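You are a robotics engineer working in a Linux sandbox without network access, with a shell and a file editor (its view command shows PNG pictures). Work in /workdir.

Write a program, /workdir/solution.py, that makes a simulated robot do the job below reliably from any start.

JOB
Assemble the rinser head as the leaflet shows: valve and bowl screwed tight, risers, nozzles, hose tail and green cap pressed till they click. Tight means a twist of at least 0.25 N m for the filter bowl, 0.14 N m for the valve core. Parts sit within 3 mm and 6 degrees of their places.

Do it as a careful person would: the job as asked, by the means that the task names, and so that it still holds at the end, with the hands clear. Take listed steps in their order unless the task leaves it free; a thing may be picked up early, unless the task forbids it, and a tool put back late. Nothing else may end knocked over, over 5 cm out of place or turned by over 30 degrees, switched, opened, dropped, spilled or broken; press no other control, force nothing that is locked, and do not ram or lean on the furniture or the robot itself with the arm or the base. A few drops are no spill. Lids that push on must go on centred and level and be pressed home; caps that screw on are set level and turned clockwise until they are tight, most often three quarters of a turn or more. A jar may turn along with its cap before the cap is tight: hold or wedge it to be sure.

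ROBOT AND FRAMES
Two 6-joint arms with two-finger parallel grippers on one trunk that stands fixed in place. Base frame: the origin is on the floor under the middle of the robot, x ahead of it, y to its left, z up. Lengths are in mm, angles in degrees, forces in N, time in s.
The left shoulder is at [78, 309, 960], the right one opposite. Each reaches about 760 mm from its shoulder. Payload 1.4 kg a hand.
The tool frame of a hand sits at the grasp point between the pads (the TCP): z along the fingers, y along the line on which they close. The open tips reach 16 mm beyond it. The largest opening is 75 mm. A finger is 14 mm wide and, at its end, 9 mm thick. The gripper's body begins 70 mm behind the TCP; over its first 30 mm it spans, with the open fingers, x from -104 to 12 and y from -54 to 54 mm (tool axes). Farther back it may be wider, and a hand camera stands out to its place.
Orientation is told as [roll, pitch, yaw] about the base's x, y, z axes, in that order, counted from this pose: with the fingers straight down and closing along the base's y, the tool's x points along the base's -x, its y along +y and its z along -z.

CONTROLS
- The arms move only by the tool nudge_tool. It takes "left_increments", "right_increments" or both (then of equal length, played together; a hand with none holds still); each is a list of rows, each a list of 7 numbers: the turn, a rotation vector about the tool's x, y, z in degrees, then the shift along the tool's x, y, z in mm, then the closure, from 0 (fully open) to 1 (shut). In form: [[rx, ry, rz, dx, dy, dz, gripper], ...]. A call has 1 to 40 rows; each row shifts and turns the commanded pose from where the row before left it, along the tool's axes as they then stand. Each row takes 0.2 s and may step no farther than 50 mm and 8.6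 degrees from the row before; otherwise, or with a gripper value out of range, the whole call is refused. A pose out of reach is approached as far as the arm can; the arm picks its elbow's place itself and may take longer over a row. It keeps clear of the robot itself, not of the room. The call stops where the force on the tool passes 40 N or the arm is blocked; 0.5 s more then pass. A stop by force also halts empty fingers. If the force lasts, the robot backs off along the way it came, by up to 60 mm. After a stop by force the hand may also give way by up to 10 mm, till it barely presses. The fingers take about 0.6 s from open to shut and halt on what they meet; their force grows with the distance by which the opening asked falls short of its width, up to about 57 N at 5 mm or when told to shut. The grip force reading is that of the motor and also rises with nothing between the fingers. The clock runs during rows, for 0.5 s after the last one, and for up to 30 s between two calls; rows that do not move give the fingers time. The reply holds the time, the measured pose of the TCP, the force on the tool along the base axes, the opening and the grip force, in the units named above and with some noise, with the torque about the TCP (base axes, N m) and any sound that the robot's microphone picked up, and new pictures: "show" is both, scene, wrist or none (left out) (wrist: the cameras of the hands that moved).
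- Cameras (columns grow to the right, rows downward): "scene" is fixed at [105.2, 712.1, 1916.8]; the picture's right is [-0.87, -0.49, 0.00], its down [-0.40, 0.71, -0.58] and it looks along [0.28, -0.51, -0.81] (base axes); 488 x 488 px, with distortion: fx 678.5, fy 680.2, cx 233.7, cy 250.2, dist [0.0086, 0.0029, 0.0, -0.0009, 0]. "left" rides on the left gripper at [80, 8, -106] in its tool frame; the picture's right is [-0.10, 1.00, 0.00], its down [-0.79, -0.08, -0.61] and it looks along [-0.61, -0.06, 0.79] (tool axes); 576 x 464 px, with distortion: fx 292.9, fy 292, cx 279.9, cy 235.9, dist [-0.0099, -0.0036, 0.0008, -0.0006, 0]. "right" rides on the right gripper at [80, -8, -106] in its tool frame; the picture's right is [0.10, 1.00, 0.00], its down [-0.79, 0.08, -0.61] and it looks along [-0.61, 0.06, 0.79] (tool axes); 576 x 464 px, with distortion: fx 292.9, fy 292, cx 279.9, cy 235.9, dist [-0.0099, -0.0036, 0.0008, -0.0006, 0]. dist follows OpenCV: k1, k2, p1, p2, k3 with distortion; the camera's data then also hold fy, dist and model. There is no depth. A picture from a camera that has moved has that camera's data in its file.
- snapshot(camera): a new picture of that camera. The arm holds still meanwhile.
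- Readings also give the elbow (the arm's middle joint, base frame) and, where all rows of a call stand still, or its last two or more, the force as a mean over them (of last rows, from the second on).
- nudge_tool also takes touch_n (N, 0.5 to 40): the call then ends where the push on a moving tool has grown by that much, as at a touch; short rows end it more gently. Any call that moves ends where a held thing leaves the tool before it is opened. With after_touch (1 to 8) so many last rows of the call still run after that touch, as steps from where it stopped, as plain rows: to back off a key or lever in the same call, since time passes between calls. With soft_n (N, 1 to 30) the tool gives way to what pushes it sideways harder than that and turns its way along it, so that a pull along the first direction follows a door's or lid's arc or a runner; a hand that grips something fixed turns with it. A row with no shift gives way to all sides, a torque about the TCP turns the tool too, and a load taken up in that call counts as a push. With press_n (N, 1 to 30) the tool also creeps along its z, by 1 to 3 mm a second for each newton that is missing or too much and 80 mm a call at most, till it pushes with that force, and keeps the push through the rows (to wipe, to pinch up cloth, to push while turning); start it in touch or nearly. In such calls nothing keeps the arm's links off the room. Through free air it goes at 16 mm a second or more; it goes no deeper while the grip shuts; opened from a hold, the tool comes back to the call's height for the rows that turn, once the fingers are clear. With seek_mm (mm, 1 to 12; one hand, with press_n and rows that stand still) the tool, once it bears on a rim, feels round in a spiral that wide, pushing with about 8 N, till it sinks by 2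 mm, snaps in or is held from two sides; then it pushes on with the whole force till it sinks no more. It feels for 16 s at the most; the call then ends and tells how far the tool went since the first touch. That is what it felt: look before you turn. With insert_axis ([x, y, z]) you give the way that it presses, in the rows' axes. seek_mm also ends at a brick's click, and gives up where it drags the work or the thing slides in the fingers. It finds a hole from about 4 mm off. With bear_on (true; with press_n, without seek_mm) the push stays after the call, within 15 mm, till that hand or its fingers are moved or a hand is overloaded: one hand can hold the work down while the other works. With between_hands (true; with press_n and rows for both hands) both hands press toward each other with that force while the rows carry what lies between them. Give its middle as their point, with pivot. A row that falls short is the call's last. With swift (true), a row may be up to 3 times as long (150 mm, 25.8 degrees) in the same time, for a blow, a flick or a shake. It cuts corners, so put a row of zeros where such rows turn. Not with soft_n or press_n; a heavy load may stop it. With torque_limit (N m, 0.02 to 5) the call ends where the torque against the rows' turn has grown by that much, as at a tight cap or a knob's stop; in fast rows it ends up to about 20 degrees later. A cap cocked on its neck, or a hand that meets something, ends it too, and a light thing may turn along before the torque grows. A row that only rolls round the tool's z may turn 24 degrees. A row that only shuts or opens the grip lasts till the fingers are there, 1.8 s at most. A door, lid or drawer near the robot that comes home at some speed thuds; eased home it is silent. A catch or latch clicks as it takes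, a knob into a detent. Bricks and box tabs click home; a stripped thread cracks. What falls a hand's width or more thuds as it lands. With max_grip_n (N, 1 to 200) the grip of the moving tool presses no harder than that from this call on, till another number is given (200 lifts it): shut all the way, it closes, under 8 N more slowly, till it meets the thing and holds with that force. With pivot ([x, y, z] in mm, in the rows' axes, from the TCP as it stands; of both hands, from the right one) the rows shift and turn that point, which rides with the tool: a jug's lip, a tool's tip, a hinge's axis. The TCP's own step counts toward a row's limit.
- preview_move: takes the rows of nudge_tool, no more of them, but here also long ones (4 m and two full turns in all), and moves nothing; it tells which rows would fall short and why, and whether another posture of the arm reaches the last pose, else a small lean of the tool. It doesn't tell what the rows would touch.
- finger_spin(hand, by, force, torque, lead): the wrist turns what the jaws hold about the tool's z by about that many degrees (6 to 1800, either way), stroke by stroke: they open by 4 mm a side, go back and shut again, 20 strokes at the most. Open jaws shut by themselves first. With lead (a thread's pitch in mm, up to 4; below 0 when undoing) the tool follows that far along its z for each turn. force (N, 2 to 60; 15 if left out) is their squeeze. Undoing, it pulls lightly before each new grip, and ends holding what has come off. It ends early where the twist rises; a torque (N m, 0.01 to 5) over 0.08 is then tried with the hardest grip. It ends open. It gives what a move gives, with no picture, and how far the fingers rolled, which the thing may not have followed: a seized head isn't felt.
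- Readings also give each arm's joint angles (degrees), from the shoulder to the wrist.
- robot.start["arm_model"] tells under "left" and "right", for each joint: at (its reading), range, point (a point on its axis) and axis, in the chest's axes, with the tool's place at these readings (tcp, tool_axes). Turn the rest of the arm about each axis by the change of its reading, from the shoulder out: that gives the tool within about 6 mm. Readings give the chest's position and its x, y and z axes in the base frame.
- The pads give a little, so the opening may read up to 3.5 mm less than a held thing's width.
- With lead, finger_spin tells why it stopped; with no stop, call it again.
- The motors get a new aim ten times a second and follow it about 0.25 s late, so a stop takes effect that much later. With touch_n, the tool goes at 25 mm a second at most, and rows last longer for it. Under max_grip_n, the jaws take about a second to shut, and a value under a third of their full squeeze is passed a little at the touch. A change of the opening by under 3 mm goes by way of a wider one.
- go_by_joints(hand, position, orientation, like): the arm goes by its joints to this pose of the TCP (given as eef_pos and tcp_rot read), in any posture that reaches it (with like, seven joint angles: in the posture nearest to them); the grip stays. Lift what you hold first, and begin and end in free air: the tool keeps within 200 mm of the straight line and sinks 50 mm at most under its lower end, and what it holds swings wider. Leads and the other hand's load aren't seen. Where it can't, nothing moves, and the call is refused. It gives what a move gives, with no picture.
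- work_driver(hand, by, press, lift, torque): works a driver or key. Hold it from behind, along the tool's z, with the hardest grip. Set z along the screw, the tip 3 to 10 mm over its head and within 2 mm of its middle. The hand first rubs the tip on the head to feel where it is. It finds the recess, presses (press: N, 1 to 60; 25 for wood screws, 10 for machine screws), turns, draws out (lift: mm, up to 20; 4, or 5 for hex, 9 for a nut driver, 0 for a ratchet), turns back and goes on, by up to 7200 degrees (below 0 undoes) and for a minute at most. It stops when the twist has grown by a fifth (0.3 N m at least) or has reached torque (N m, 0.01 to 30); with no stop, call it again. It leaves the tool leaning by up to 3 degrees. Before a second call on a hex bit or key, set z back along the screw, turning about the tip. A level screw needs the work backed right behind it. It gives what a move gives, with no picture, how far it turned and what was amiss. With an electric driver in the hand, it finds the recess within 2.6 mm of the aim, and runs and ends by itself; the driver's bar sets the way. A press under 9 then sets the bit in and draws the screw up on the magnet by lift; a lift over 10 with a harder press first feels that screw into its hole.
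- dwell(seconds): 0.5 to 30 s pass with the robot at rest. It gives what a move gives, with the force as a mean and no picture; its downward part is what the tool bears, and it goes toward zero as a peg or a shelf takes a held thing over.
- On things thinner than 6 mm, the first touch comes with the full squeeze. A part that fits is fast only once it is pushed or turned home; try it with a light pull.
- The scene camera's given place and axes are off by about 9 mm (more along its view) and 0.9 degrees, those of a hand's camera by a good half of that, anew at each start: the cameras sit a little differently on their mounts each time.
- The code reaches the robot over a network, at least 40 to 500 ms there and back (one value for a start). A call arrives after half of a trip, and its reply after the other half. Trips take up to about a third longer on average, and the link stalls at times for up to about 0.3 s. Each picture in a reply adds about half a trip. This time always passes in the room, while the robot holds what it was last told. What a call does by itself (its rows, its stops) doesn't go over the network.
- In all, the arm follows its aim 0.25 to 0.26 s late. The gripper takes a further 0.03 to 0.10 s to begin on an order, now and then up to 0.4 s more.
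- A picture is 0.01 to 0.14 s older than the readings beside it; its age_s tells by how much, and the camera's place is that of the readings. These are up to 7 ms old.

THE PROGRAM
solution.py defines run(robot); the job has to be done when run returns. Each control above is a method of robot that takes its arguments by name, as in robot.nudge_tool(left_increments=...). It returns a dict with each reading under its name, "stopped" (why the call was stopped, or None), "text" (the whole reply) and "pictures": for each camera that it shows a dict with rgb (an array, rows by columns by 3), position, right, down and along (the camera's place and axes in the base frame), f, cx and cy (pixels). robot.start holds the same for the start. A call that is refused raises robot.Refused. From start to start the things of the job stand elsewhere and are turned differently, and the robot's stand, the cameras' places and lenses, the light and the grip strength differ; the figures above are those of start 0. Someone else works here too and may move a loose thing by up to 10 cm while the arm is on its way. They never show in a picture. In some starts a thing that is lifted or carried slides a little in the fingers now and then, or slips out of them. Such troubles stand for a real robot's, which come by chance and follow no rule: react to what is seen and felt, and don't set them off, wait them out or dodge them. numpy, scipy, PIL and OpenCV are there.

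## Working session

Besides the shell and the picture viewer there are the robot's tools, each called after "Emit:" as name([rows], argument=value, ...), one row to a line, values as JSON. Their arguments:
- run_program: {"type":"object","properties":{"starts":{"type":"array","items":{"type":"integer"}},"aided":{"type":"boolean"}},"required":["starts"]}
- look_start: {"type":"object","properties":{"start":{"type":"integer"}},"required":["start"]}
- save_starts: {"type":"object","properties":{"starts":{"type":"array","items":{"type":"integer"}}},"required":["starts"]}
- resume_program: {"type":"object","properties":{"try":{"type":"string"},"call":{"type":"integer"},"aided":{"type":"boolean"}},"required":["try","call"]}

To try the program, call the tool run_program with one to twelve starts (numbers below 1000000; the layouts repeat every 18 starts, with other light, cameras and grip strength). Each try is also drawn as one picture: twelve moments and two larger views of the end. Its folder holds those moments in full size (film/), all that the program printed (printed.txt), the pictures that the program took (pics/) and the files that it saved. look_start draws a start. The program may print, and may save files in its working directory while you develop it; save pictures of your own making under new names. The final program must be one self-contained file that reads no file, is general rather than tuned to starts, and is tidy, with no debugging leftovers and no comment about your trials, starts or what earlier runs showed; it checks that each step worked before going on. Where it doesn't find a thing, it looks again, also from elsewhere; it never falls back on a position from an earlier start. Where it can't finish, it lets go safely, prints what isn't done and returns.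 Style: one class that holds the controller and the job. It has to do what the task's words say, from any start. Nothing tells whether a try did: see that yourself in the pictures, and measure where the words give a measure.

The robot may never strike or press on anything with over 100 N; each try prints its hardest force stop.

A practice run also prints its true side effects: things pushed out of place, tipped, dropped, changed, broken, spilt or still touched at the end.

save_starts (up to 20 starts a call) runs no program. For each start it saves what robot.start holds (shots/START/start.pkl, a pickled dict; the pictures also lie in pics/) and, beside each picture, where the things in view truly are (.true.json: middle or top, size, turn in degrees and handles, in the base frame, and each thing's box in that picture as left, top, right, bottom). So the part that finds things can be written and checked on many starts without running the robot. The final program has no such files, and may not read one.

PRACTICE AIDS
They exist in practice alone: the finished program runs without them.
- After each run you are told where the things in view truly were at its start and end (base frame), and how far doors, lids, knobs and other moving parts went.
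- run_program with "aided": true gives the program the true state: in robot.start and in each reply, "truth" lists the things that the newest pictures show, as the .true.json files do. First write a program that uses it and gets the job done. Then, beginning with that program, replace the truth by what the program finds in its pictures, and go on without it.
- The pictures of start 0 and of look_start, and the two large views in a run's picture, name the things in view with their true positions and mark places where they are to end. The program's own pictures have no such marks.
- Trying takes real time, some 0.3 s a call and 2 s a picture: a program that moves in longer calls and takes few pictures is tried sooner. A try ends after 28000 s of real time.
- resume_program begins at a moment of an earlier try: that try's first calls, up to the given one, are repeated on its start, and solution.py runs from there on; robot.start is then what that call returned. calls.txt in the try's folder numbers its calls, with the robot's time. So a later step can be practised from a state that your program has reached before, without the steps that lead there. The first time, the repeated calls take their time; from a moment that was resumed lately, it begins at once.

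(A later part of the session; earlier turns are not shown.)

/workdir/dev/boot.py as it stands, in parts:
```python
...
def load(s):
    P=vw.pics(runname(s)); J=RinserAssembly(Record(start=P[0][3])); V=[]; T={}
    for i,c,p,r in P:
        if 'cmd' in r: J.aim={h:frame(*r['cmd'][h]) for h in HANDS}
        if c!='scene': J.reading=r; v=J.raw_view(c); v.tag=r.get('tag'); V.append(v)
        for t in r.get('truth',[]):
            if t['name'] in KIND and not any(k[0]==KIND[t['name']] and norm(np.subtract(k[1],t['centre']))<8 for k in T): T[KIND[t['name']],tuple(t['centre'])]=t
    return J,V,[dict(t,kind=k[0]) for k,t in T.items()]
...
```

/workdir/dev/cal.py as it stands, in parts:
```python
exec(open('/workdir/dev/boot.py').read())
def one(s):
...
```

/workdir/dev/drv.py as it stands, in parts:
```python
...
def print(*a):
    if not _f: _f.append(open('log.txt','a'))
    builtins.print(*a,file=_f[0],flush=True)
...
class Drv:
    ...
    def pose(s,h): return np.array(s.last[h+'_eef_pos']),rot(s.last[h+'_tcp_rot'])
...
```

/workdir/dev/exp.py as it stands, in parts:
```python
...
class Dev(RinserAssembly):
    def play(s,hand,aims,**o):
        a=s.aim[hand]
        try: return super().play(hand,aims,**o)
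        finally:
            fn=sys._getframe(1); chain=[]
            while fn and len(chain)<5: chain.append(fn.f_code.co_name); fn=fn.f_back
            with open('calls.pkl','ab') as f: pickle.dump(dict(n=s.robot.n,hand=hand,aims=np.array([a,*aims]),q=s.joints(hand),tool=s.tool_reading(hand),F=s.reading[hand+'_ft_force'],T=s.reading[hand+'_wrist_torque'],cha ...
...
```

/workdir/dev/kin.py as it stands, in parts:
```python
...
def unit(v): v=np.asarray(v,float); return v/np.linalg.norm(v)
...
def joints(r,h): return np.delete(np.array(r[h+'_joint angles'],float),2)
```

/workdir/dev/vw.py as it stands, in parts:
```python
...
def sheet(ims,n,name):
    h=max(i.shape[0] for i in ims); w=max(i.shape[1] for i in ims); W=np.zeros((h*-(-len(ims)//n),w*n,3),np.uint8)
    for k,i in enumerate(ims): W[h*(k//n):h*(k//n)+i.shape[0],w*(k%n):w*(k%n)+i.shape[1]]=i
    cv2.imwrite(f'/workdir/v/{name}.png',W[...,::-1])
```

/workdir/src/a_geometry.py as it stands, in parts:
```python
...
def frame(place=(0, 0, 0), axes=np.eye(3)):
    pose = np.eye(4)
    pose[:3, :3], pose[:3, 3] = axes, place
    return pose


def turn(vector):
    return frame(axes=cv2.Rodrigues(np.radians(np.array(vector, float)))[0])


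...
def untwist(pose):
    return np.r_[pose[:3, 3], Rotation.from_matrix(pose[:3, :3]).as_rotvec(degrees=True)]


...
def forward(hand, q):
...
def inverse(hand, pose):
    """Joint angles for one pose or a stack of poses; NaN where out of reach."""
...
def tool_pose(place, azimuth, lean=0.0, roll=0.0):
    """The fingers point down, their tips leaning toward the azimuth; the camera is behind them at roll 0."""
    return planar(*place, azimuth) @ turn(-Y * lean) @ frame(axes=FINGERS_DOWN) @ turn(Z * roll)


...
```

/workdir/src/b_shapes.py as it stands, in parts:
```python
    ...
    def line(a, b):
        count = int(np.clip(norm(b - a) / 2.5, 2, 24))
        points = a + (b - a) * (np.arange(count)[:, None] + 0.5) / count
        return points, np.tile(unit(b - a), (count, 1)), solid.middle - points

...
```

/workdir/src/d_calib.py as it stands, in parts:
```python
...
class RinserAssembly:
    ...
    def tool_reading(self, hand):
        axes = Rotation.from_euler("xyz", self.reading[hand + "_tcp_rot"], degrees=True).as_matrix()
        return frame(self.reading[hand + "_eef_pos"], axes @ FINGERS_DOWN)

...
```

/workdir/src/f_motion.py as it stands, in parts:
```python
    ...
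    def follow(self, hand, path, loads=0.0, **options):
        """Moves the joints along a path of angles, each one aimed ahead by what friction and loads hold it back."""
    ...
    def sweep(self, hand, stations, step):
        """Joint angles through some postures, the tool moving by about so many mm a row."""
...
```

```bash
cd /workdir; cat dev/plot.py | head -12; cat > dev/calls.py <<'E'
exec(open('/workdir/dev/boot.py').read())
def calls(run):
    out=[]
    with open(f'/workdir/runs/{run}/calls.pkl','rb') as f:
        while True:
            try: c=pickle.load(f)
            except EOFError: return out
            c['qa']=inverse(c['hand'],c['aims']); c['qp']=inverse(c['hand'],c['tool']); out.append(c)
def plots(panels,name='a',w=420,h=250,n=3):
    ims=[]; COL=[(255,80,80),(80,255,80),(90,140,255),(255,255,0),(255,0,255),(0,255,255)]
    for title,series in panels:
        im=np.zeros((h,w,3),np.uint8); P=np.vstack([np.c_[s[0],s[1]] for s in series]); lo,hi=np.nanmin(P,0),np.nanmax(P,0); f=lambda p:np.int32((p-lo)/(hi-lo+1e-9)*[w-20,-(h-30)]+[10,h-10])
        cv2.line(im,tuple(f(np.array([lo[0],0]))),tuple(f(np.array([hi[0],0]))),(70,70,70))
        for s,c in zip(series,COL*3):
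            p=f(np.c_[s[0],s[1]])
            if len(s)==2: cv2.polylines(im,[p],False,c,1,cv2.LINE_AA)
            for u in p: cv2.circle(im,tuple(u),1 if len(s)==2 else 2,c,-1)
        cv2.putText(im,f'{title} x {lo[0]:.1f}..{hi[0]:.1f} y {lo[1]:.2f}..{hi[1]:.2f}',(3,12),0,.42,(255,255,255)); ims.append(im)
    vw.sheet(ims,n,name)
E
python - <<'E'
exec(open('/workdir/dev/calls.py').read())
R=[calls(f'020_start{s}') for s in (8,16,13,3)]
pan=[]
for j in range(6):
    pan.append((f'j{j+1} read vs aim',[(np.array([c['qa'][-1][j] for c in C[:37]])-C[0]['post'][j],np.array([c['q'][j] for c in C[:37]])-C[0]['post'][j]) for C in R]))
for j in range(6):
    pan.append((f'j{j+1} lag vs move',[(np.diff([c['q'][j] for c in C[36:]]),np.array([c['qa'][-1][j]-c['q'][j] for c in C[37:]]),0) for C in R]))
plots(pan); print(R[0][0]['post'])
E
```

```text
def plot(series,size=(300,220),label='',xr=None,yr=None):
    im=np.full((size[1],size[0],3),255,np.uint8); X_=np.concatenate([s[0] for s in series]); Y_=np.concatenate([s[1] for s in series])
    xr=xr or (X_.min(),X_.max()+1e-9); yr=yr or (Y_.min(),Y_.max()+1e-9)
    f=lambda x,y:(int(10+(x-xr[0])/(xr[1]-xr[0])*(size[0]-20)),int(size[1]-10-(y-yr[0])/(yr[1]-yr[0])*(size[1]-30)))
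    cv2.line(im,f(xr[0],0),f(xr[1],0),(190,190,190)); cv2.line(im,f(0,yr[0]),f(0,yr[1]),(190,190,190))
    for s,c in zip(series,[(220,0,0),(0,0,220),(0,150,0),(200,120,0),(150,0,150),(0,150,150)]):
        P=[f(x,y) for x,y in zip(s[0],s[1])]
        if len(s)<3:
            for a,b in zip(P,P[1:]): cv2.line(im,a,b,c)
        for a in P: cv2.circle(im,a,2,c,-1)
    cv2.putText(im,f'{label} x{xr[0]:.1f}..{xr[1]:.1f} y{yr[0]:.1f}..{yr[1]:.1f}',(3,12),0,.4,(0,0,0)); return im
[ 0.   26.65 89.89 63.47 90.    0.  ]
```

View /workdir/v/a.png

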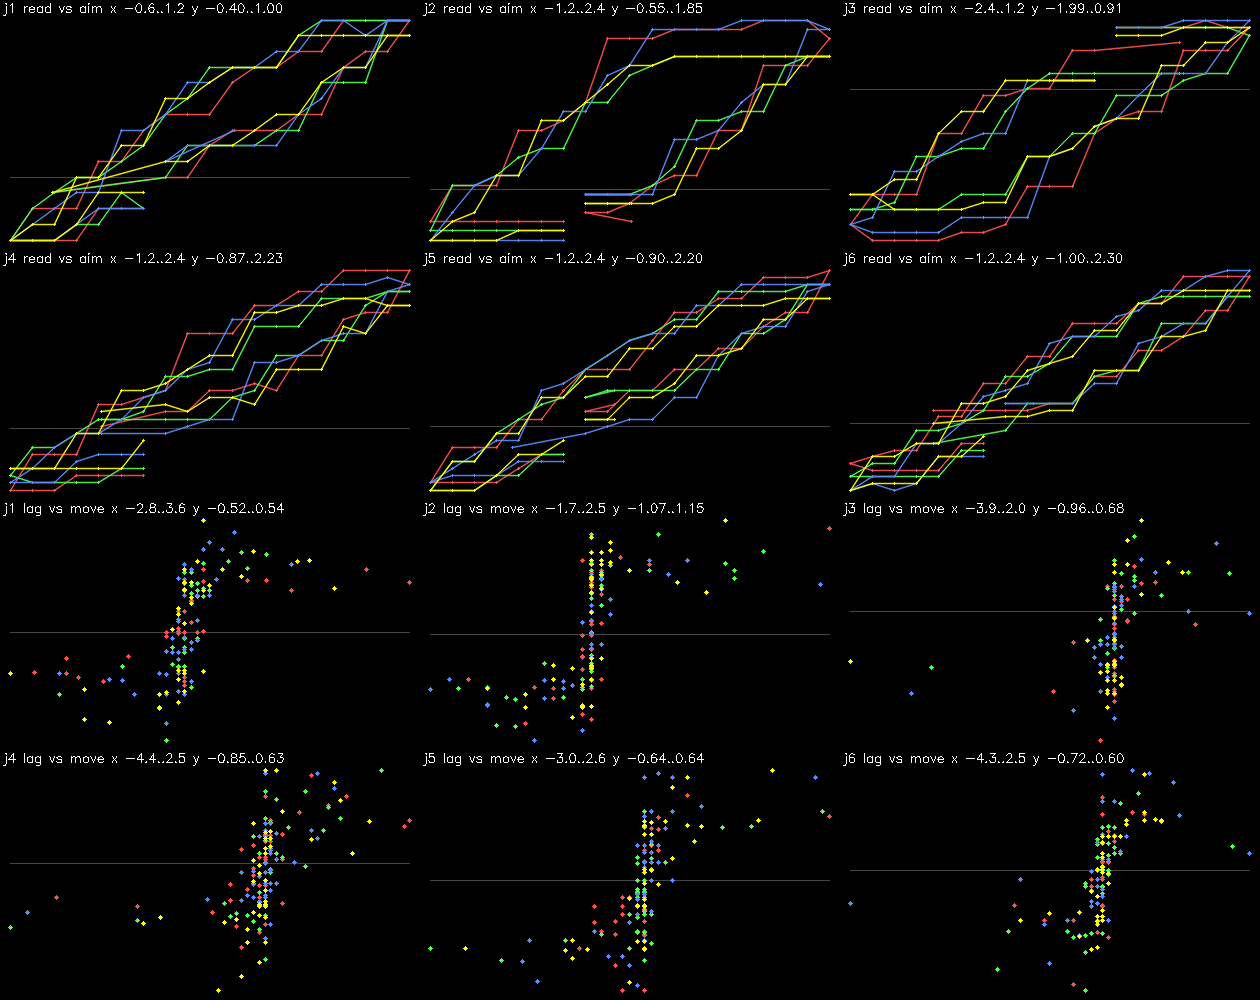

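```bash
cd /workdir; python - <<'E'
exec(open('/workdir/dev/calls.py').read())
R=[calls(f'020_start{s}') for s in (8,16,13,3)]
def jac(hand,q):
    P=forward(hand,q); Jm=[]
    for j in range(6):
        Q=forward(hand,q+np.eye(6)[j]*.01); Jm.append(np.r_[(Q-P)[:3,3]/1000,Rotation.from_matrix(Q[:3,:3]@P[:3,:3].T).as_rotvec()]/np.radians(.01))
    return np.array(Jm)
pan=[]
for C in R:
    for c in C: c['tau']=jac(c['hand'],c['q'])@np.r_[c['F'],c['T']]
for j in range(6):
    pan.append((f'j{j+1} tau vs lag',[(np.array([c['qa'][-1][j]-c['q'][j] for c in C]),np.array([c['tau'][j] for c in C]),0) for C in R]))
Ps=np.linspace(.22,2,400)
for j in range(6):
    S=[]
    for C in R:
        q=np.array([c['qp'][j] for c in C]); q=q[np.r_[True,np.abs(np.diff(q))>.12]]; S.append((Ps,np.abs(np.exp(2j*np.pi*q[:,None]/Ps).sum(0))**2/len(q)))
    pan.append((f'j{j+1} period',[(Ps,sum(s[1] for s in S)/4)]))
plots(pan,h=200)
for C in R[:2]:
    for a,b in zip(C[36:],C[37:]):
        if len(b['aims'])==11: print((b['q']-a['q']).round(1),(b['tool']-a['tool'])[:3,3].round(1),end=';')
    print()
E
```

```text
[0.  0.  0.  0.  0.1 0. ] [ 0.2 -0.1  0.2];[0.1 0.  0.  0.  0.  0. ] [0.  0.1 0. ];[ 0.  -0.1  0.   0.   0.   0. ] [0.1 0.1 0.2];[-0.1  0.   0.   0.   0.   0. ] [-0.2 -0.1  0. ];[0.  0.  0.1 0.  0.  0. ] [-0.1  0.   0. ];[0.  0.  0.  0.1 0.  0. ] [0.  0.1 0.1];
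[ 0.   0.  -0.1  0.   0.   0. ] [ 0.  -0.1  0. ];[0.1 0.  0.1 0.  0.  0. ] [-0.1  0.1 -0.1];[0. 0. 0. 0. 0. 0.] [ 0.   0.2 -0.1];[ 0.  -0.1  0.   0.   0.   0. ] [0.  0.  0.1];[0. 0. 0. 0. 0. 0.] [0. 0. 0.];[0. 0. 0. 0. 0. 0.] [ 0.  -0.1  0. ];
```

View /workdir/v/a.png

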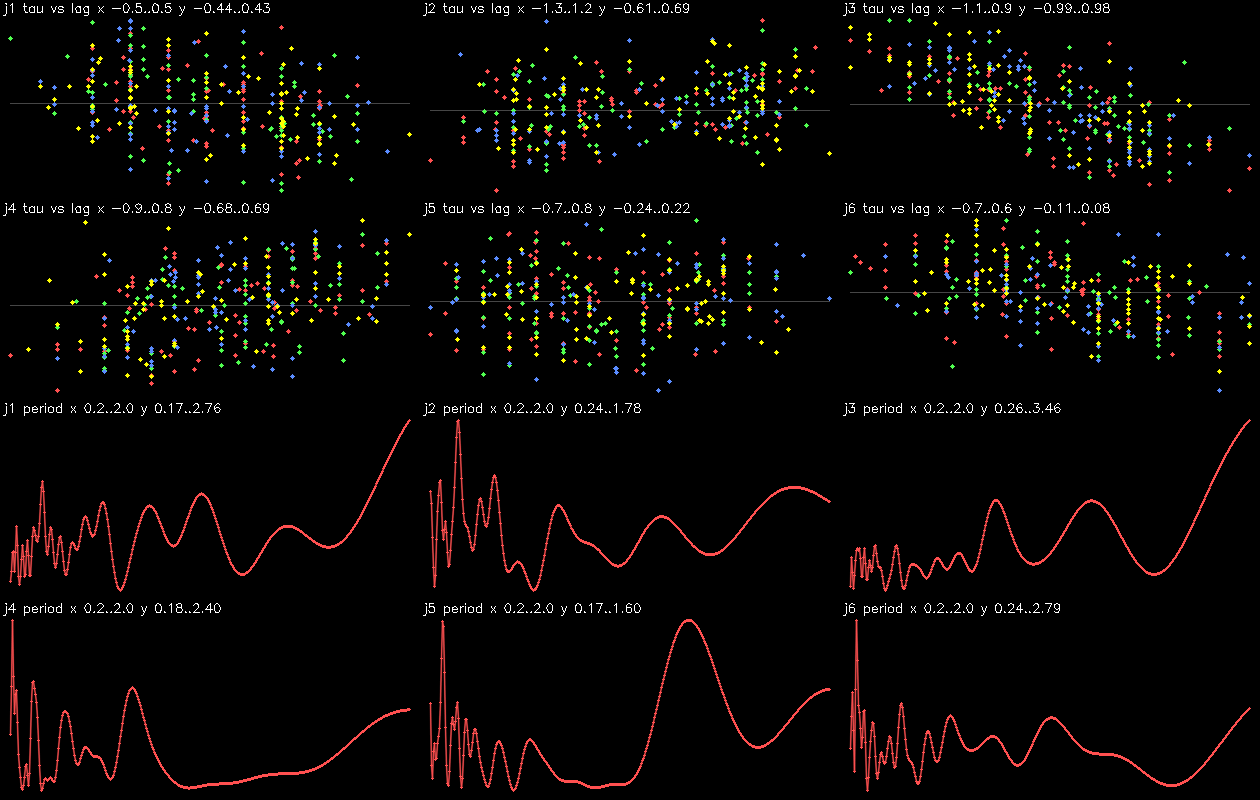

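```bash
cd /workdir; python - <<'E'
exec(open('/workdir/dev/calls.py').read())
for s in (8,3):
    C=calls(f'020_start{s}'); q=np.array([c['qp'] for c in C[:37]]); d=np.diff(q,axis=0)*np.array([2,1,-1,1,1,1])
    for j in range(6): print(s,j+1,' '.join(f'{x*10:2.0f}'.replace('-0',' .').replace(' 0',' .') for x in d[:,j]))
    print('   t',' '.join(f'{x*10:2.0f}' for x in np.diff([c['t'] for c in C[:37]])))
E
sed -n 1,200p src/a_geometry.py | grep -n "def bent" -A14 | cut -c1-140
```

```text
8 1  3  .  2  3  2  .  1  .  6  3  .  4  . -1  . -3 -1 -1  . -4 -3  .  . -2 -4  . -4  .  . -5  .  .  .  3  1  .
8 2  1  .  2  2  .  .  5  .  7  . -1  4  1  .  .  .  .  .  . -2  1  . -7 -2 -1  . -6  .  . -4  .  .  .  .  .  .
8 3  2  .  5  1  .  .  5  .  7  1 -1  4  2  .  .  .  . -1 -1 -6  1  . -8 -2 -1  . -6  .  . -4  .  .  1  .  1  .
8 4  3  .  4  .  .  .  5  .  6  1 -1  7  .  .  . -3  . -2  . -5  1  . -9 -1 -1  . -5  .  . -6  .  .  2  .  .  .
8 5 -1  .  3  .  3  .  3  .  3  3  .  5  .  .  . -4  . -2  . -4 -3  .  . -4 -4  . -4  .  . -5  .  .  .  2  2  .
8 6  .  .  .  1  4  .  4  .  1  5  .  5  .  .  . -4  . -2  . -1 -4  . -3  . -5  . -5  . -1  . -2  .  . -1  4  .
   t 12 12 12 12 13 12 12 12 12 13 12 12 12 13 12 12 12 12 12 13 12 13 12 12 12 12 12 12 12 12 12 12 12 14 12 12
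3 1  4  .  2  .  2  3  .  4  2  1  3  .  .  1  .  .  . -6  .  1 -1 -3  . -4  . -5  . -6  . -1  1 -1  1  4  .  1
3 2  . -1  1  .  .  5  .  2  5  .  3 -1  .  1  . -1  .  . -1  . -1 -1 -3 -1  . -6  . -4 -1 -2  1  .  .  .  .  1
3 3  1 -1  1  .  .  4  .  2  6  .  1 -1  .  2  1 -1  .  . -1 -5 -1  . -3 -1  . -7  . -3  . -2  1  .  . -1  .  1
3 4  1 -1  2  .  .  4  .  1  5  .  3 -1  .  2  . -1  .  . -1 -5 -1  . -3  .  . -5  . -6  . -1  1  .  .  .  .  4
3 5  .  .  3  .  2  4  .  2  3  .  3  .  .  .  . -1  . -3  . -3  . -4  . -3  . -5  . -4  . -4  1 -1  2  3  .  2
3 6  1  .  .  .  6  1  .  5  .  1  5  .  .  1  . -2  . -5  . -4  . -2 -3 -1  . -7  1 -3  . -4  .  .  1  4  .  4
   t 10 10  9 10 10  9 10 10  9 10  9 10 10 10  9 10  9 10 10 11  9 10  9 10 10  9 10 10  9 10 10  9 10 10  9 10
129:def bent(q, lag):
130-    """The links' angles for the motors' angles q, which trail their aim by lag: sag under gravity, and backlash."""
131-    r, sag = np.radians(q), np.zeros(np.shape(q))
132-    sag[..., 1], sag[..., 2] = 0.59 * np.sin(r[..., 1]) - 0.49, 0.44
133-    sag[..., 3] = 0.92 * np.sin(r[..., 1:4].sum(-1)) - 0.14 * np.cos(r[..., 5]) - 0.27
134-    sag[..., 4] = 0.61 * np.cos(r[..., 4]) + 0.17 * np.sin(r[..., 5])
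135-    return q + sag - BACKLASH * np.tanh(2 * np.nan_to_num(lag) / JOINT_LAG)
136-
137-
138-def true_forward(hand, q, error):
139-    """The tool's pose for an arm whose error holds six joint offsets and a shift of its base."""
140-    return frame(error[6:9]) @ forward(hand, q + error[:6])
141-
142-
143-def error_prior(hand):
```

```bash
cd /workdir; cat > dev/exp_now.py <<'E'
def experiment(robot):
    J=Dev(robot); robot.verbose=0; hand='right'
    P=tool_pose((400,-300,900),0,0) if START==8 else tool_pose((520,-230,860),20,8)
    q0=inverse(hand,P); log(q0); J.follow(hand,J.sweep(hand,[J.joints(hand),q0],30))
    for name,d in (('z',[0,0,-.3,0,0,0]),('y',[0,.3,0,0,0,0]),('x',[.3,0,0,0,0,0]),('rot',[0,0,0,0,.1,0])):
        d=np.array(d); pose=lambda k: frame(d[:3]*k)@P@turn(d[3:]*k)
        for mode in ('plain','trig'):
            J.follow(hand,[inverse(hand,pose(k)) for k in (-60,-60,-45,-30,-15,0)]); out=[]
            for k in range(1,21):
                q=inverse(hand,pose(k))+USUAL_BIAS; lead=J.sense[hand]*(JOINT_LAG+BACKLASH); a=J.tool_reading(hand)
                J.play(hand,[forward(hand,q+lead*f) for f in ((1,1) if mode=='plain' else (0,1,1))])
                b=J.tool_reading(hand); out.append((b-a)[:3,3]@unit(d[:3]) if d[:3].any() else untwist(inv(a)@b)[4]*3)
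            log(name,mode,' '.join(f'{x*10:2.0f}' for x in out),'miss',untwist(inv(pose(k))@b).round(1))
E
```

```text
(no output)
```

Emit:
run_program(starts=[8,3], aided=true)

```text
start 8: the program ran to its end; ended at 233 s after 169 calls; force stops 0; side effects: none; picture: runs/021_start8/film.png
truly, at the start (base frame, mm): rinser manifold middle [548.0, -301.0, 760.0], turned -173.0 degrees; bowl seal middle [490.0, 40.0, 759.0], turned -90.0 degrees; filter cartridge middle [371.0, 228.0, 770.0], turned 127.0 degrees; spray bar middle [522.0, 211.0, 753.0], turned 0.0 degrees; filter bowl middle [470.0, -58.0, 781.0], turned -82.0 degrees; hose tail middle [373.0, -242.0, 763.0], turned 150.0 degrees; valve core middle [633.0, -72.0, 760.0], turned 133.0 degrees; valve cap middle [377.0, -183.0, 750.0], turned -161.0 degrees; riser pipe middle [623.0, 152.0, 770.0], turned -29.0 degrees; riser pipe middle [633.0, -21.0, 770.0], turned -54.0 degrees; spray nozzle middle [523.0, -28.0, 762.0], turned 74.0 degrees; spray nozzle middle [374.0, 6.0, 753.0], turned -51.0 degrees; spray nozzle middle [556.0, 143.0, 762.0], turned -122.0 degrees; spray nozzle middle [486.0, 146.0, 762.0], turned 154.0 degrees; rinser parts board middle [490.0, 40.0, 753.0], turned -90.0 degrees
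truly, at the end (base frame, mm): rinser manifold middle [548.0, -301.0, 760.0], turned -173.0 degrees; bowl seal middle [490.0, 40.0, 759.0], turned -90.0 degrees; filter cartridge middle [371.0, 228.0, 770.0], turned 127.0 degrees; spray bar middle [522.0, 211.0, 753.0], turned 0.0 degrees; filter bowl middle [470.0, -58.0, 781.0], turned -82.0 degrees; hose tail middle [373.0, -242.0, 763.0], turned 150.0 degrees; valve core middle [633.0, -72.0, 760.0], turned 133.0 degrees; valve cap middle [377.0, -183.0, 750.0], turned -161.0 degrees; riser pipe middle [623.0, 152.0, 770.0], turned -29.0 degrees; riser pipe middle [633.0, -21.0, 770.0], turned -54.0 degrees; spray nozzle middle [523.0, -28.0, 762.0], turned 74.0 degrees; spray nozzle middle [556.0, 143.0, 762.0], turned -122.0 degrees; spray nozzle middle [486.0, 146.0, 762.0], turned 154.0 degrees; rinser parts board middle [490.0, 40.0, 753.0], turned -90.0 degrees

start 3: the program ran to its end; ended at 189 s after 169 calls; force stops 0; side effects: none; picture: runs/021_start3/film.png
truly, at the start (base frame, mm): rinser manifold middle [432.0, -364.0, 760.0], turned -101.0 degrees; bowl seal middle [490.0, 90.0, 759.0], turned -90.0 degrees; filter cartridge middle [587.0, -228.0, 770.0], turned -119.0 degrees; spray bar middle [664.0, 156.0, 753.0], turned 88.0 degrees; filter bowl middle [564.0, 49.0, 781.0], turned -113.0 degrees; hose tail middle [607.0, -83.0, 763.0], turned -56.0 degrees; valve core middle [399.0, -79.0, 760.0], turned -143.0 degrees; valve cap middle [439.0, -152.0, 750.0], turned -104.0 degrees; riser pipe middle [496.0, 288.0, 770.0], turned 14.0 degrees; riser pipe middle [626.0, -30.0, 770.0], turned 156.0 degrees; spray nozzle middle [415.0, 305.0, 753.0],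 turned -73.0 degrees; spray nozzle middle [475.0, -78.0, 753.0], turned -114.0 degrees; spray nozzle middle [407.0, 263.0, 753.0], turned 14.0 degrees; spray nozzle middle [533.0, 172.0, 762.0], turned -5.0 degrees; rinser parts board middle [490.0, 90.0, 753.0], turned -90.0 degrees
truly, at the end (base frame, mm): rinser manifold middle [432.0, -364.0, 760.0], turned -101.0 degrees; bowl seal middle [490.0, 90.0, 759.0], turned -90.0 degrees; filter cartridge middle [587.0, -228.0, 770.0], turned -119.0 degrees; spray bar middle [664.0, 156.0, 753.0], turned 88.0 degrees; filter bowl middle [564.0, 49.0, 781.0], turned -113.0 degrees; hose tail middle [607.0, -83.0, 763.0], turned -56.0 degrees; valve core middle [399.0, -79.0, 760.0], turned -143.0 degrees; valve cap middle [439.0, -152.0, 750.0], turned -104.0 degrees; riser pipe middle [496.0, 288.0, 770.0], turned 14.0 degrees; riser pipe middle [626.0, -30.0, 770.0], turned 156.0 degrees; spray nozzle middle [415.0, 305.0, 753.0], turned -73.0 degrees; spray nozzle middle [475.0, -78.0, 753.0], turned -114.0 degrees; spray nozzle middle [407.0, 263.0, 753.0], turned 14.0 degrees; spray nozzle middle [533.0, 172.0, 762.0], turned -5.0 degrees; rinser parts board middle [490.0, 90.0, 753.0], turned -90.0 degrees; leaflet middle [855.0, 61.0, 873.0], turned -108.0 degrees
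```

```bash
cd /workdir; cat runs/021_start*/log.txt | cut -c1-200
```

```text
[  9.14  50.75  58.24  63.15  88.5  -10.76]
z plain  9  1  1  1  1  1 -3  1  3  1  1 12 -1  1  1  1 18  1  0 13 miss [ 1.8 -0.9  1.  -0.3 -0.   0.2]
z trig 22 42 -16  3  1  5 11 -3  6 -2  5  3  5  0  0  0  3  1  8  7 miss [ 1.2 -0.7  2.8 -0.3  0.1 -0.1]
y plain  1  5  0  6  0  7  0  6  0  7  0  9  0  9  1  0  1 10  1  0 miss [-0.9  1.6 -0.7 -0.  -0.1  0. ]
y trig -2  1  1  4  1  8  3  2  1  5  3  4  5  6  3  3  3  2  1  6 miss [-1.   1.9 -0.1  0.2  0.1 -0. ]
x plain  1  1  2  1  5  7  1  0  7  1  6  4  0  1  2  5  4  5 10  0 miss [-0.6 -2.1  0.3  0.5 -0.1  0.1]
x trig  8  1  2  0 -1 14 -2 12  1 -3 -7 18  4  9 -5 -1  3  5  0  4 miss [ 0.2 -2.4 -0.8  0.3  0.3 -0.2]
rot plain  0 12 -0 -0 -0 12 -0 -0 -0 12  0  0 -0 -0 12 -0 -0 -0 12 -0 miss [-1.5  1.4  0.6  0.3 -0.1 -0.1]
rot trig -3 18  3  3  0 -0 -0  3 -0 18  3  3 -0 -0 -0  3 -3  6  0 21 miss [-0.7  2.3 -0.4  0.1  0.4 -0. ]
cpu 1 rss 103
[ 0.   26.65 89.89 63.47 90.    0.  ]
z plain  0  1  9  1 11  4  1  1  1 10  1  0  1 11  0  3  1  0  1  2 miss [ 1.1 -3.8  0.2  0.3  0.3 -0. ]
z trig 32 -2  5 -1  6  0  3 -3  2  3  0  4  5 10  3  2  0  6  0  3 miss [ 0.4 -3.5  1.8  0.4  0.1  0.2]
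y plain  0  0 13  0  7  2  5  0  0  4  0  3  2 14 -1  1  3  2  0  1 miss [ 0.5 -1.4  4.3  0.4  0.4 -0.1]
y trig  3  2  5  1  3  1  5  2  3  3  0  0  4  2  3  2  0  4  5  2 miss [ 2.3 -1.8  5.2  0.4  0.7 -0.1]
x plain  5  6  1 -2  2  0 15  1  6  1  0  7  1  0  9  1  5  2  3  3 miss [0.  0.7 0.2 0.4 0.1 0.2]
x trig 18 -2 -4  8  0  1 15  1  4  0  0  5  3  2  2  4  5  2  1  9 miss [-0.6  0.1  0.9  0.3  0.3  0.1]
rot plain  6 -0 -0 15  0  3 -0 -0 -0 18  0 -3  0  0  9  3  3  0 -3 18 miss [-0.9 -0.1  0.4  0.4  0.2  0.1]
rot trig  3  3  3  3 -0  6  0  6 -0  3  6 -0  6  3  6  3  6 -6  3  6 miss [-0.7  0.4 -0.6  0.3  0.2 -0. ]
cpu 1 rss 102
```

```bash
cd /workdir; ls; wc -l src/*.py dev/*.py; ls runs | tail -10; df -h /workdir | tail -1; free -m
```

```text
cache
dev
pics
runs
shots
solution.py
src
start0
v
   149 src/a_geometry.py
    28 src/a_palette.py
   203 src/b_shapes.py
   164 src/c_grasps.py
   387 src/c_vision.py
   174 src/d_calib.py
   129 src/e_find.py
   196 src/f_motion.py
   156 src/g_plan.py
   538 src/h_job.py
    39 dev/boot.py
    22 dev/br.py
    18 dev/cal.py
    19 dev/calls.py
    23 dev/collect_old.py
    66 dev/drv.py
     7 dev/ed.py
    29 dev/em.py
    95 dev/exp.py
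    78 dev/exp1.py
    12 dev/exp_full.py
    13 dev/exp_now.py
    84 dev/fingerfit.py
    26 dev/fnd.py
    63 dev/harness.py
    42 dev/kin.py
    51 dev/learn.py
    60 dev/mfit.py
    13 dev/mysheet.py
    22 dev/plantest.py
    11 dev/plot.py
    32 dev/prof.py
    24 dev/prof2.py
    29 dev/shapefit.py
    40 dev/tcal.py
    16 dev/tower.py
    24 dev/vw.py
  3082 total
019_start13
019_start16
019_start3
019_start8
020_start13
020_start16
020_start3
020_start8
021_start3
021_start8
/dev/vda        252G  3.1G   79G   4% /
               total        used        free      shared  buff/cache   available
Mem:            3987         333        3503          13         375        3653
Swap:              0           0           0
```

```bash
cd /workdir; cat src/f_motion.py
```

```text
    # ------------------------------------------------------------ moving

    def motors_for(self, hand, poses):
        """The motors' angles that truly put the tool at these poses."""
        q = inverse(hand, frame(-self.error[hand][6:9]) @ inv(self.fix[hand]) @ poses) - self.error[hand][:6]
        return 2 * q - bent(q, 0)

    def pose_at(self, hand, q):
        return self.fix[hand] @ true_forward(hand, bent(q, 0), self.error[hand])

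    def play(self, hand, aims, **options):
        """Sends the arm's aim through these poses; returns why it stopped, if it did."""
        rows, last = [], self.aim[hand]
        for aim in aims:
            step = untwist(inv(last) @ aim)
            count = int(max(norm(step[:3]) / 48, norm(step[3:]) / 8.4)) + 1
            for between in [last @ twist(step * k / count) for k in range(1, count + 1)]:
                row = untwist(inv(last) @ between)
                rows.append(([*map(float, np.roll(row, 3)), 1 - self.gap[hand] / FULL_GAP], between))
                last = between
        while rows:
            chunk, rows = rows[:40], rows[40:]
            self.reading = self.robot.nudge_tool(**{hand + "_increments": [row for row, _ in chunk]}, **options)
            self.aim[hand] = chunk[-1][1]
            sounds = sounds_in(self.reading["text"])
            self.clicks += sounds.count("snap") - sounds.count("pop")
            if self.reading["stopped"]:
                self.aim[hand] = self.tool_reading(hand)
                self.posture[hand] = self.anchor[hand] = self.joints(hand)
            self.check_hold(hand)
            if self.reading["stopped"]:
                return self.reading["stopped"]
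        return None

    def check_hold(self, hand):
        part = self.held[hand]
        if part and self.reading[hand + "_finger_gap"] < 0.4 * part.width:
            self.held[hand] = None
            if part.seat is None:
                part.pose, part.lost = self.rested(part.kind, self.tool(hand) @ part.in_hand), True
            raise Setback(f"the {part.kind} slipped out of the fingers")

    def follow(self, hand, path, loads=0.0, **options):
        """Moves the joints along a path of angles, each one aimed ahead by what friction and loads hold it back."""
        aims = []
        for q, load in zip(np.add(path, self.bias[hand]), loads * np.ones(np.shape(path))):
            moves = np.abs(q - self.anchor[hand]) > 0.1
            self.sense[hand] = np.where(moves, np.sign(q - self.anchor[hand]), self.sense[hand])
            self.anchor[hand] = np.where(moves, q, self.anchor[hand])
            aims.append(forward(hand, q + load + self.sense[hand] * (JOINT_LAG + BACKLASH)))
        self.posture[hand] = path[-1]
        return self.play(hand, aims + aims[-1:], **options)

    def steering(self, hand, point, q):
        """Joint angles per mm that shift a point of the tool by elbow and wrist, which stick least."""
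        slopes = slopes_of(lambda change: apply(forward(hand, q + change), point), 6)[1] * [0, 0, 1, 1, 1, 0]
        return slopes.T @ inv(slopes @ slopes.T + 0.1 * np.eye(3))

    def steered(self, hand, goal, point, offset):
        """Joint angles that put a point of the tool off its place in a pose, if possible with the shoulder as there."""
        q, target = self.raised(hand, goal, 0), apply(goal, point) + offset
        start = q = np.where(np.abs(q - self.posture[hand]) < [0.4, 0.7, 0, 0, 0, 0], self.posture[hand], q)
        for _ in range(4):
            q = q + self.steering(hand, point, q) @ (target - apply(self.pose_at(hand, q), point))
        if joint_margin(q) > 0.5 and np.abs(q - start).max() < 3 + 0.35 * norm(offset):
            return q
        return self.raised(hand, frame(offset) @ goal, 0)

    def learn(self, hand, point, meant, share=0.8):
        """Makes up from now on for a share of what a point of the tool has missed its place by.

        The shoulder is left where it has stuck, and leant downward into its friction so that it stays there.
        """
        miss = meant - apply(self.tool(hand), point)
        if norm(miss) > 25 or norm(miss) > 10 and norm(self.reading[hand + "_ft_force"]) > 8:
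            raise Setback(f"the {hand} hand met something")
        bias = np.clip(self.bias[hand] + share * self.steering(hand, point, self.posture[hand]) @ miss, -3.5, 3.5)
        bias[:2] = (self.joints(hand) + USUAL_BIAS - self.posture[hand])[:2]
        self.bias[hand], self.sense[hand][:2] = bias, (0, 0.5)
        self.anchor[hand] = np.r_[(self.posture[hand] + bias)[:2], self.anchor[hand][2:]]
        return miss

    def approach(self, hand, goal, way, heights, point=None):
        """Comes toward a pose along a way through free air, in steps that each make up for the last one's miss."""
        if point is None:
            point = self.held[hand].in_hand[:3, 3] if self.held[hand] else np.zeros(3)
        for height in heights:
            q = self.steered(hand, goal, point, way * height)
            if self.follow(hand, self.sweep(hand, [self.posture[hand], q], 7)):
                raise Setback(f"the {hand} hand met something")
            miss = self.learn(hand, point, apply(goal, point) + way * height)
        return norm(miss)

    def arrive(self, hand, goal, near):
        """Takes the tool the last bit to a pose, till it is that near or gets no nearer; returns how near it is."""
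        misses = [np.inf]
        while misses[-1] > near and len(misses) < 5 and (len(misses) < 3 or misses[-1] < max(misses[-2] - 1, 4)):
            misses.append(self.approach(hand, goal, Z, (0,)))
        return misses[-1]

    def lower(self, hand, point, most):
        """Lowers a point of the tool in small steps, till it rests on something or has been sent that far."""
        levels, clicks = [apply(self.tool(hand), point)[2]], self.clicks
        for _ in range(int(most / 2)):
            stop = self.follow(hand, [self.posture[hand] - 2 * self.steering(hand, point, self.posture[hand])[:, 2]])
            levels.append(apply(self.tool(hand), point)[2])
            if stop or self.clicks != clicks or len(levels) > 2 and levels[-3] - levels[-1] < 1.8:
                break

    def load(self, hand, point, force):
        """How far to aim the joints ahead to push with a force at a point of the tool."""
        q = self.joints(hand)
        return force @ slopes_of(lambda change: apply(forward(hand, q + change), point), 6)[1] / STIFFNESS

    def push(self, hand, point, forces, rows=3, slant=np.zeros(3)):
        """Takes the downward push at a point of the tool from one force to another, slanted by so much."""
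        q = self.motors_for(hand, self.tool(hand))
        self.posture[hand], self.anchor[hand], self.bias[hand] = q, q + USUAL_BIAS, USUAL_BIAS
        self.sense[hand] = np.zeros(6)
        loads = np.outer(np.linspace(*forces, rows + 1)[1:], self.load(hand, point, slant - Z))
        return self.play(hand, [forward(hand, q + USUAL_BIAS + load) for load in loads])

    def sweep(self, hand, stations, step):
        """Joint angles through some postures, the tool moving by about so many mm a row."""
        path = []
        for start, goal in zip(stations, stations[1:]):
            poses = [forward(hand, start + (goal - start) * share) for share in np.linspace(0, 1, 7)]
            ways = [untwist(inv(a) @ b) for a, b in zip(poses, poses[1:])]
            count = int(6 * max(max(norm(way[:3]), 5.5 * norm(way[3:])) for way in ways) / step) + 1
            path += [start + (goal - start) * k / count for k in range(1, count + 1)]

    def travel(self, hand, goal):
        """Takes the tool to a pose by the lowest way that clears everything, with the other arm parked."""
        other = HANDS[1 - HANDS.index(hand)]
        if goal is not PARK[hand] and norm(self.tool(other)[:3, 3] - PARK[other][:3, 3]) > 60:
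            self.travel(other, PARK[other])
        self.fix[hand], self.bias[hand] = np.eye(4), USUAL_BIAS
        part, start = self.held[hand], self.tool(hand)
        points, needs = hand_at(max(self.reading[hand + "_finger_gap"], self.gap[hand]) + 10), HAND[:, 3]
        if part:
            points = np.vstack([points, apply(part.in_hand, CORNERS[part.kind][::4])])
            needs = np.r_[needs, np.zeros(len(points) - len(needs))]
        relief, ways = self.relief([part]), []
        ends = min(12, room_on(relief, np.array([start, goal]), points, needs).min() - 1)
        for level in (0, *range(830, 1011, 30)):
            stations = [self.raised(hand, start, max(level - start[2, 3], 0)), self.raised(hand, goal, max(level - goal[2, 3], 0))]
            path = self.sweep(hand, [self.posture[hand], *stations, self.raised(hand, goal, 0)], 28 if part else 42)
            room = room_on(relief, np.array([self.pose_at(hand, q) for q in self.sweep(hand, stations, 15)]), points, needs)
            ways.append((min(room.min(), 14 if level else ends), path))
            if room.min() >= (14 if level else max(ends, 5)):
                ways = ways[-1:]
                break
        stop = self.follow(hand, max(ways, key=lambda way: way[0])[1])
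        if stop:
            raise Setback(f"the {hand} arm was stopped on its way ({stop})")

    def raised(self, hand, pose, by):
        """Joint angles for a pose raised by so much, and drawn toward the shoulder if it has to be."""
        inward = unit((SHOULDER[hand] - pose[:3, 3]) * [1, 1, 0])
        for back in (0, 10, 25, 50):
            q = self.motors_for(hand, frame(Z * by + inward * back) @ pose)
            if joint_margin(q) > -3:
                return q
        return np.clip(q, JOINT_LOW, JOINT_HIGH) if np.isfinite(q).all() else self.joints(hand)

    def set_gap(self, hand, gap):
        self.gap[hand] = float(np.clip(gap, 0, FULL_GAP))
        self.play(hand, [self.aim[hand]] * 2)

    def still_view(self, hand):
        """A view from a hand's camera, taken once the arm has come to rest."""
        for _ in range(3):
            before = self.tool_reading(hand)
            self.play(hand, [self.aim[hand]], show="wrist")
            if norm(untwist(inv(before) @ self.tool_reading(hand))) < 1.5:
                break
        return self.raw_view(hand)

    def picture(self, hand):
        return self.develop(self.still_view(hand))

    def survey(self):
        """Looks over the bench with both hands, and learns their calibration from it."""
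        views = []
        for hand in HANDS:
            self.travel(hand, PARK[hand])
        for hand in HANDS:
            for x, y, z, azimuth, lean in SURVEY:
                self.travel(hand, tool_pose((x, -y * SIDE[hand], z), -azimuth * SIDE[hand], lean))
                views.append(self.still_view(hand))
        for hand in HANDS:
            self.know_camera([view for view in views if view.hand == hand])
        self.calibrate([self.develop(view) for view in views])
        return views
```

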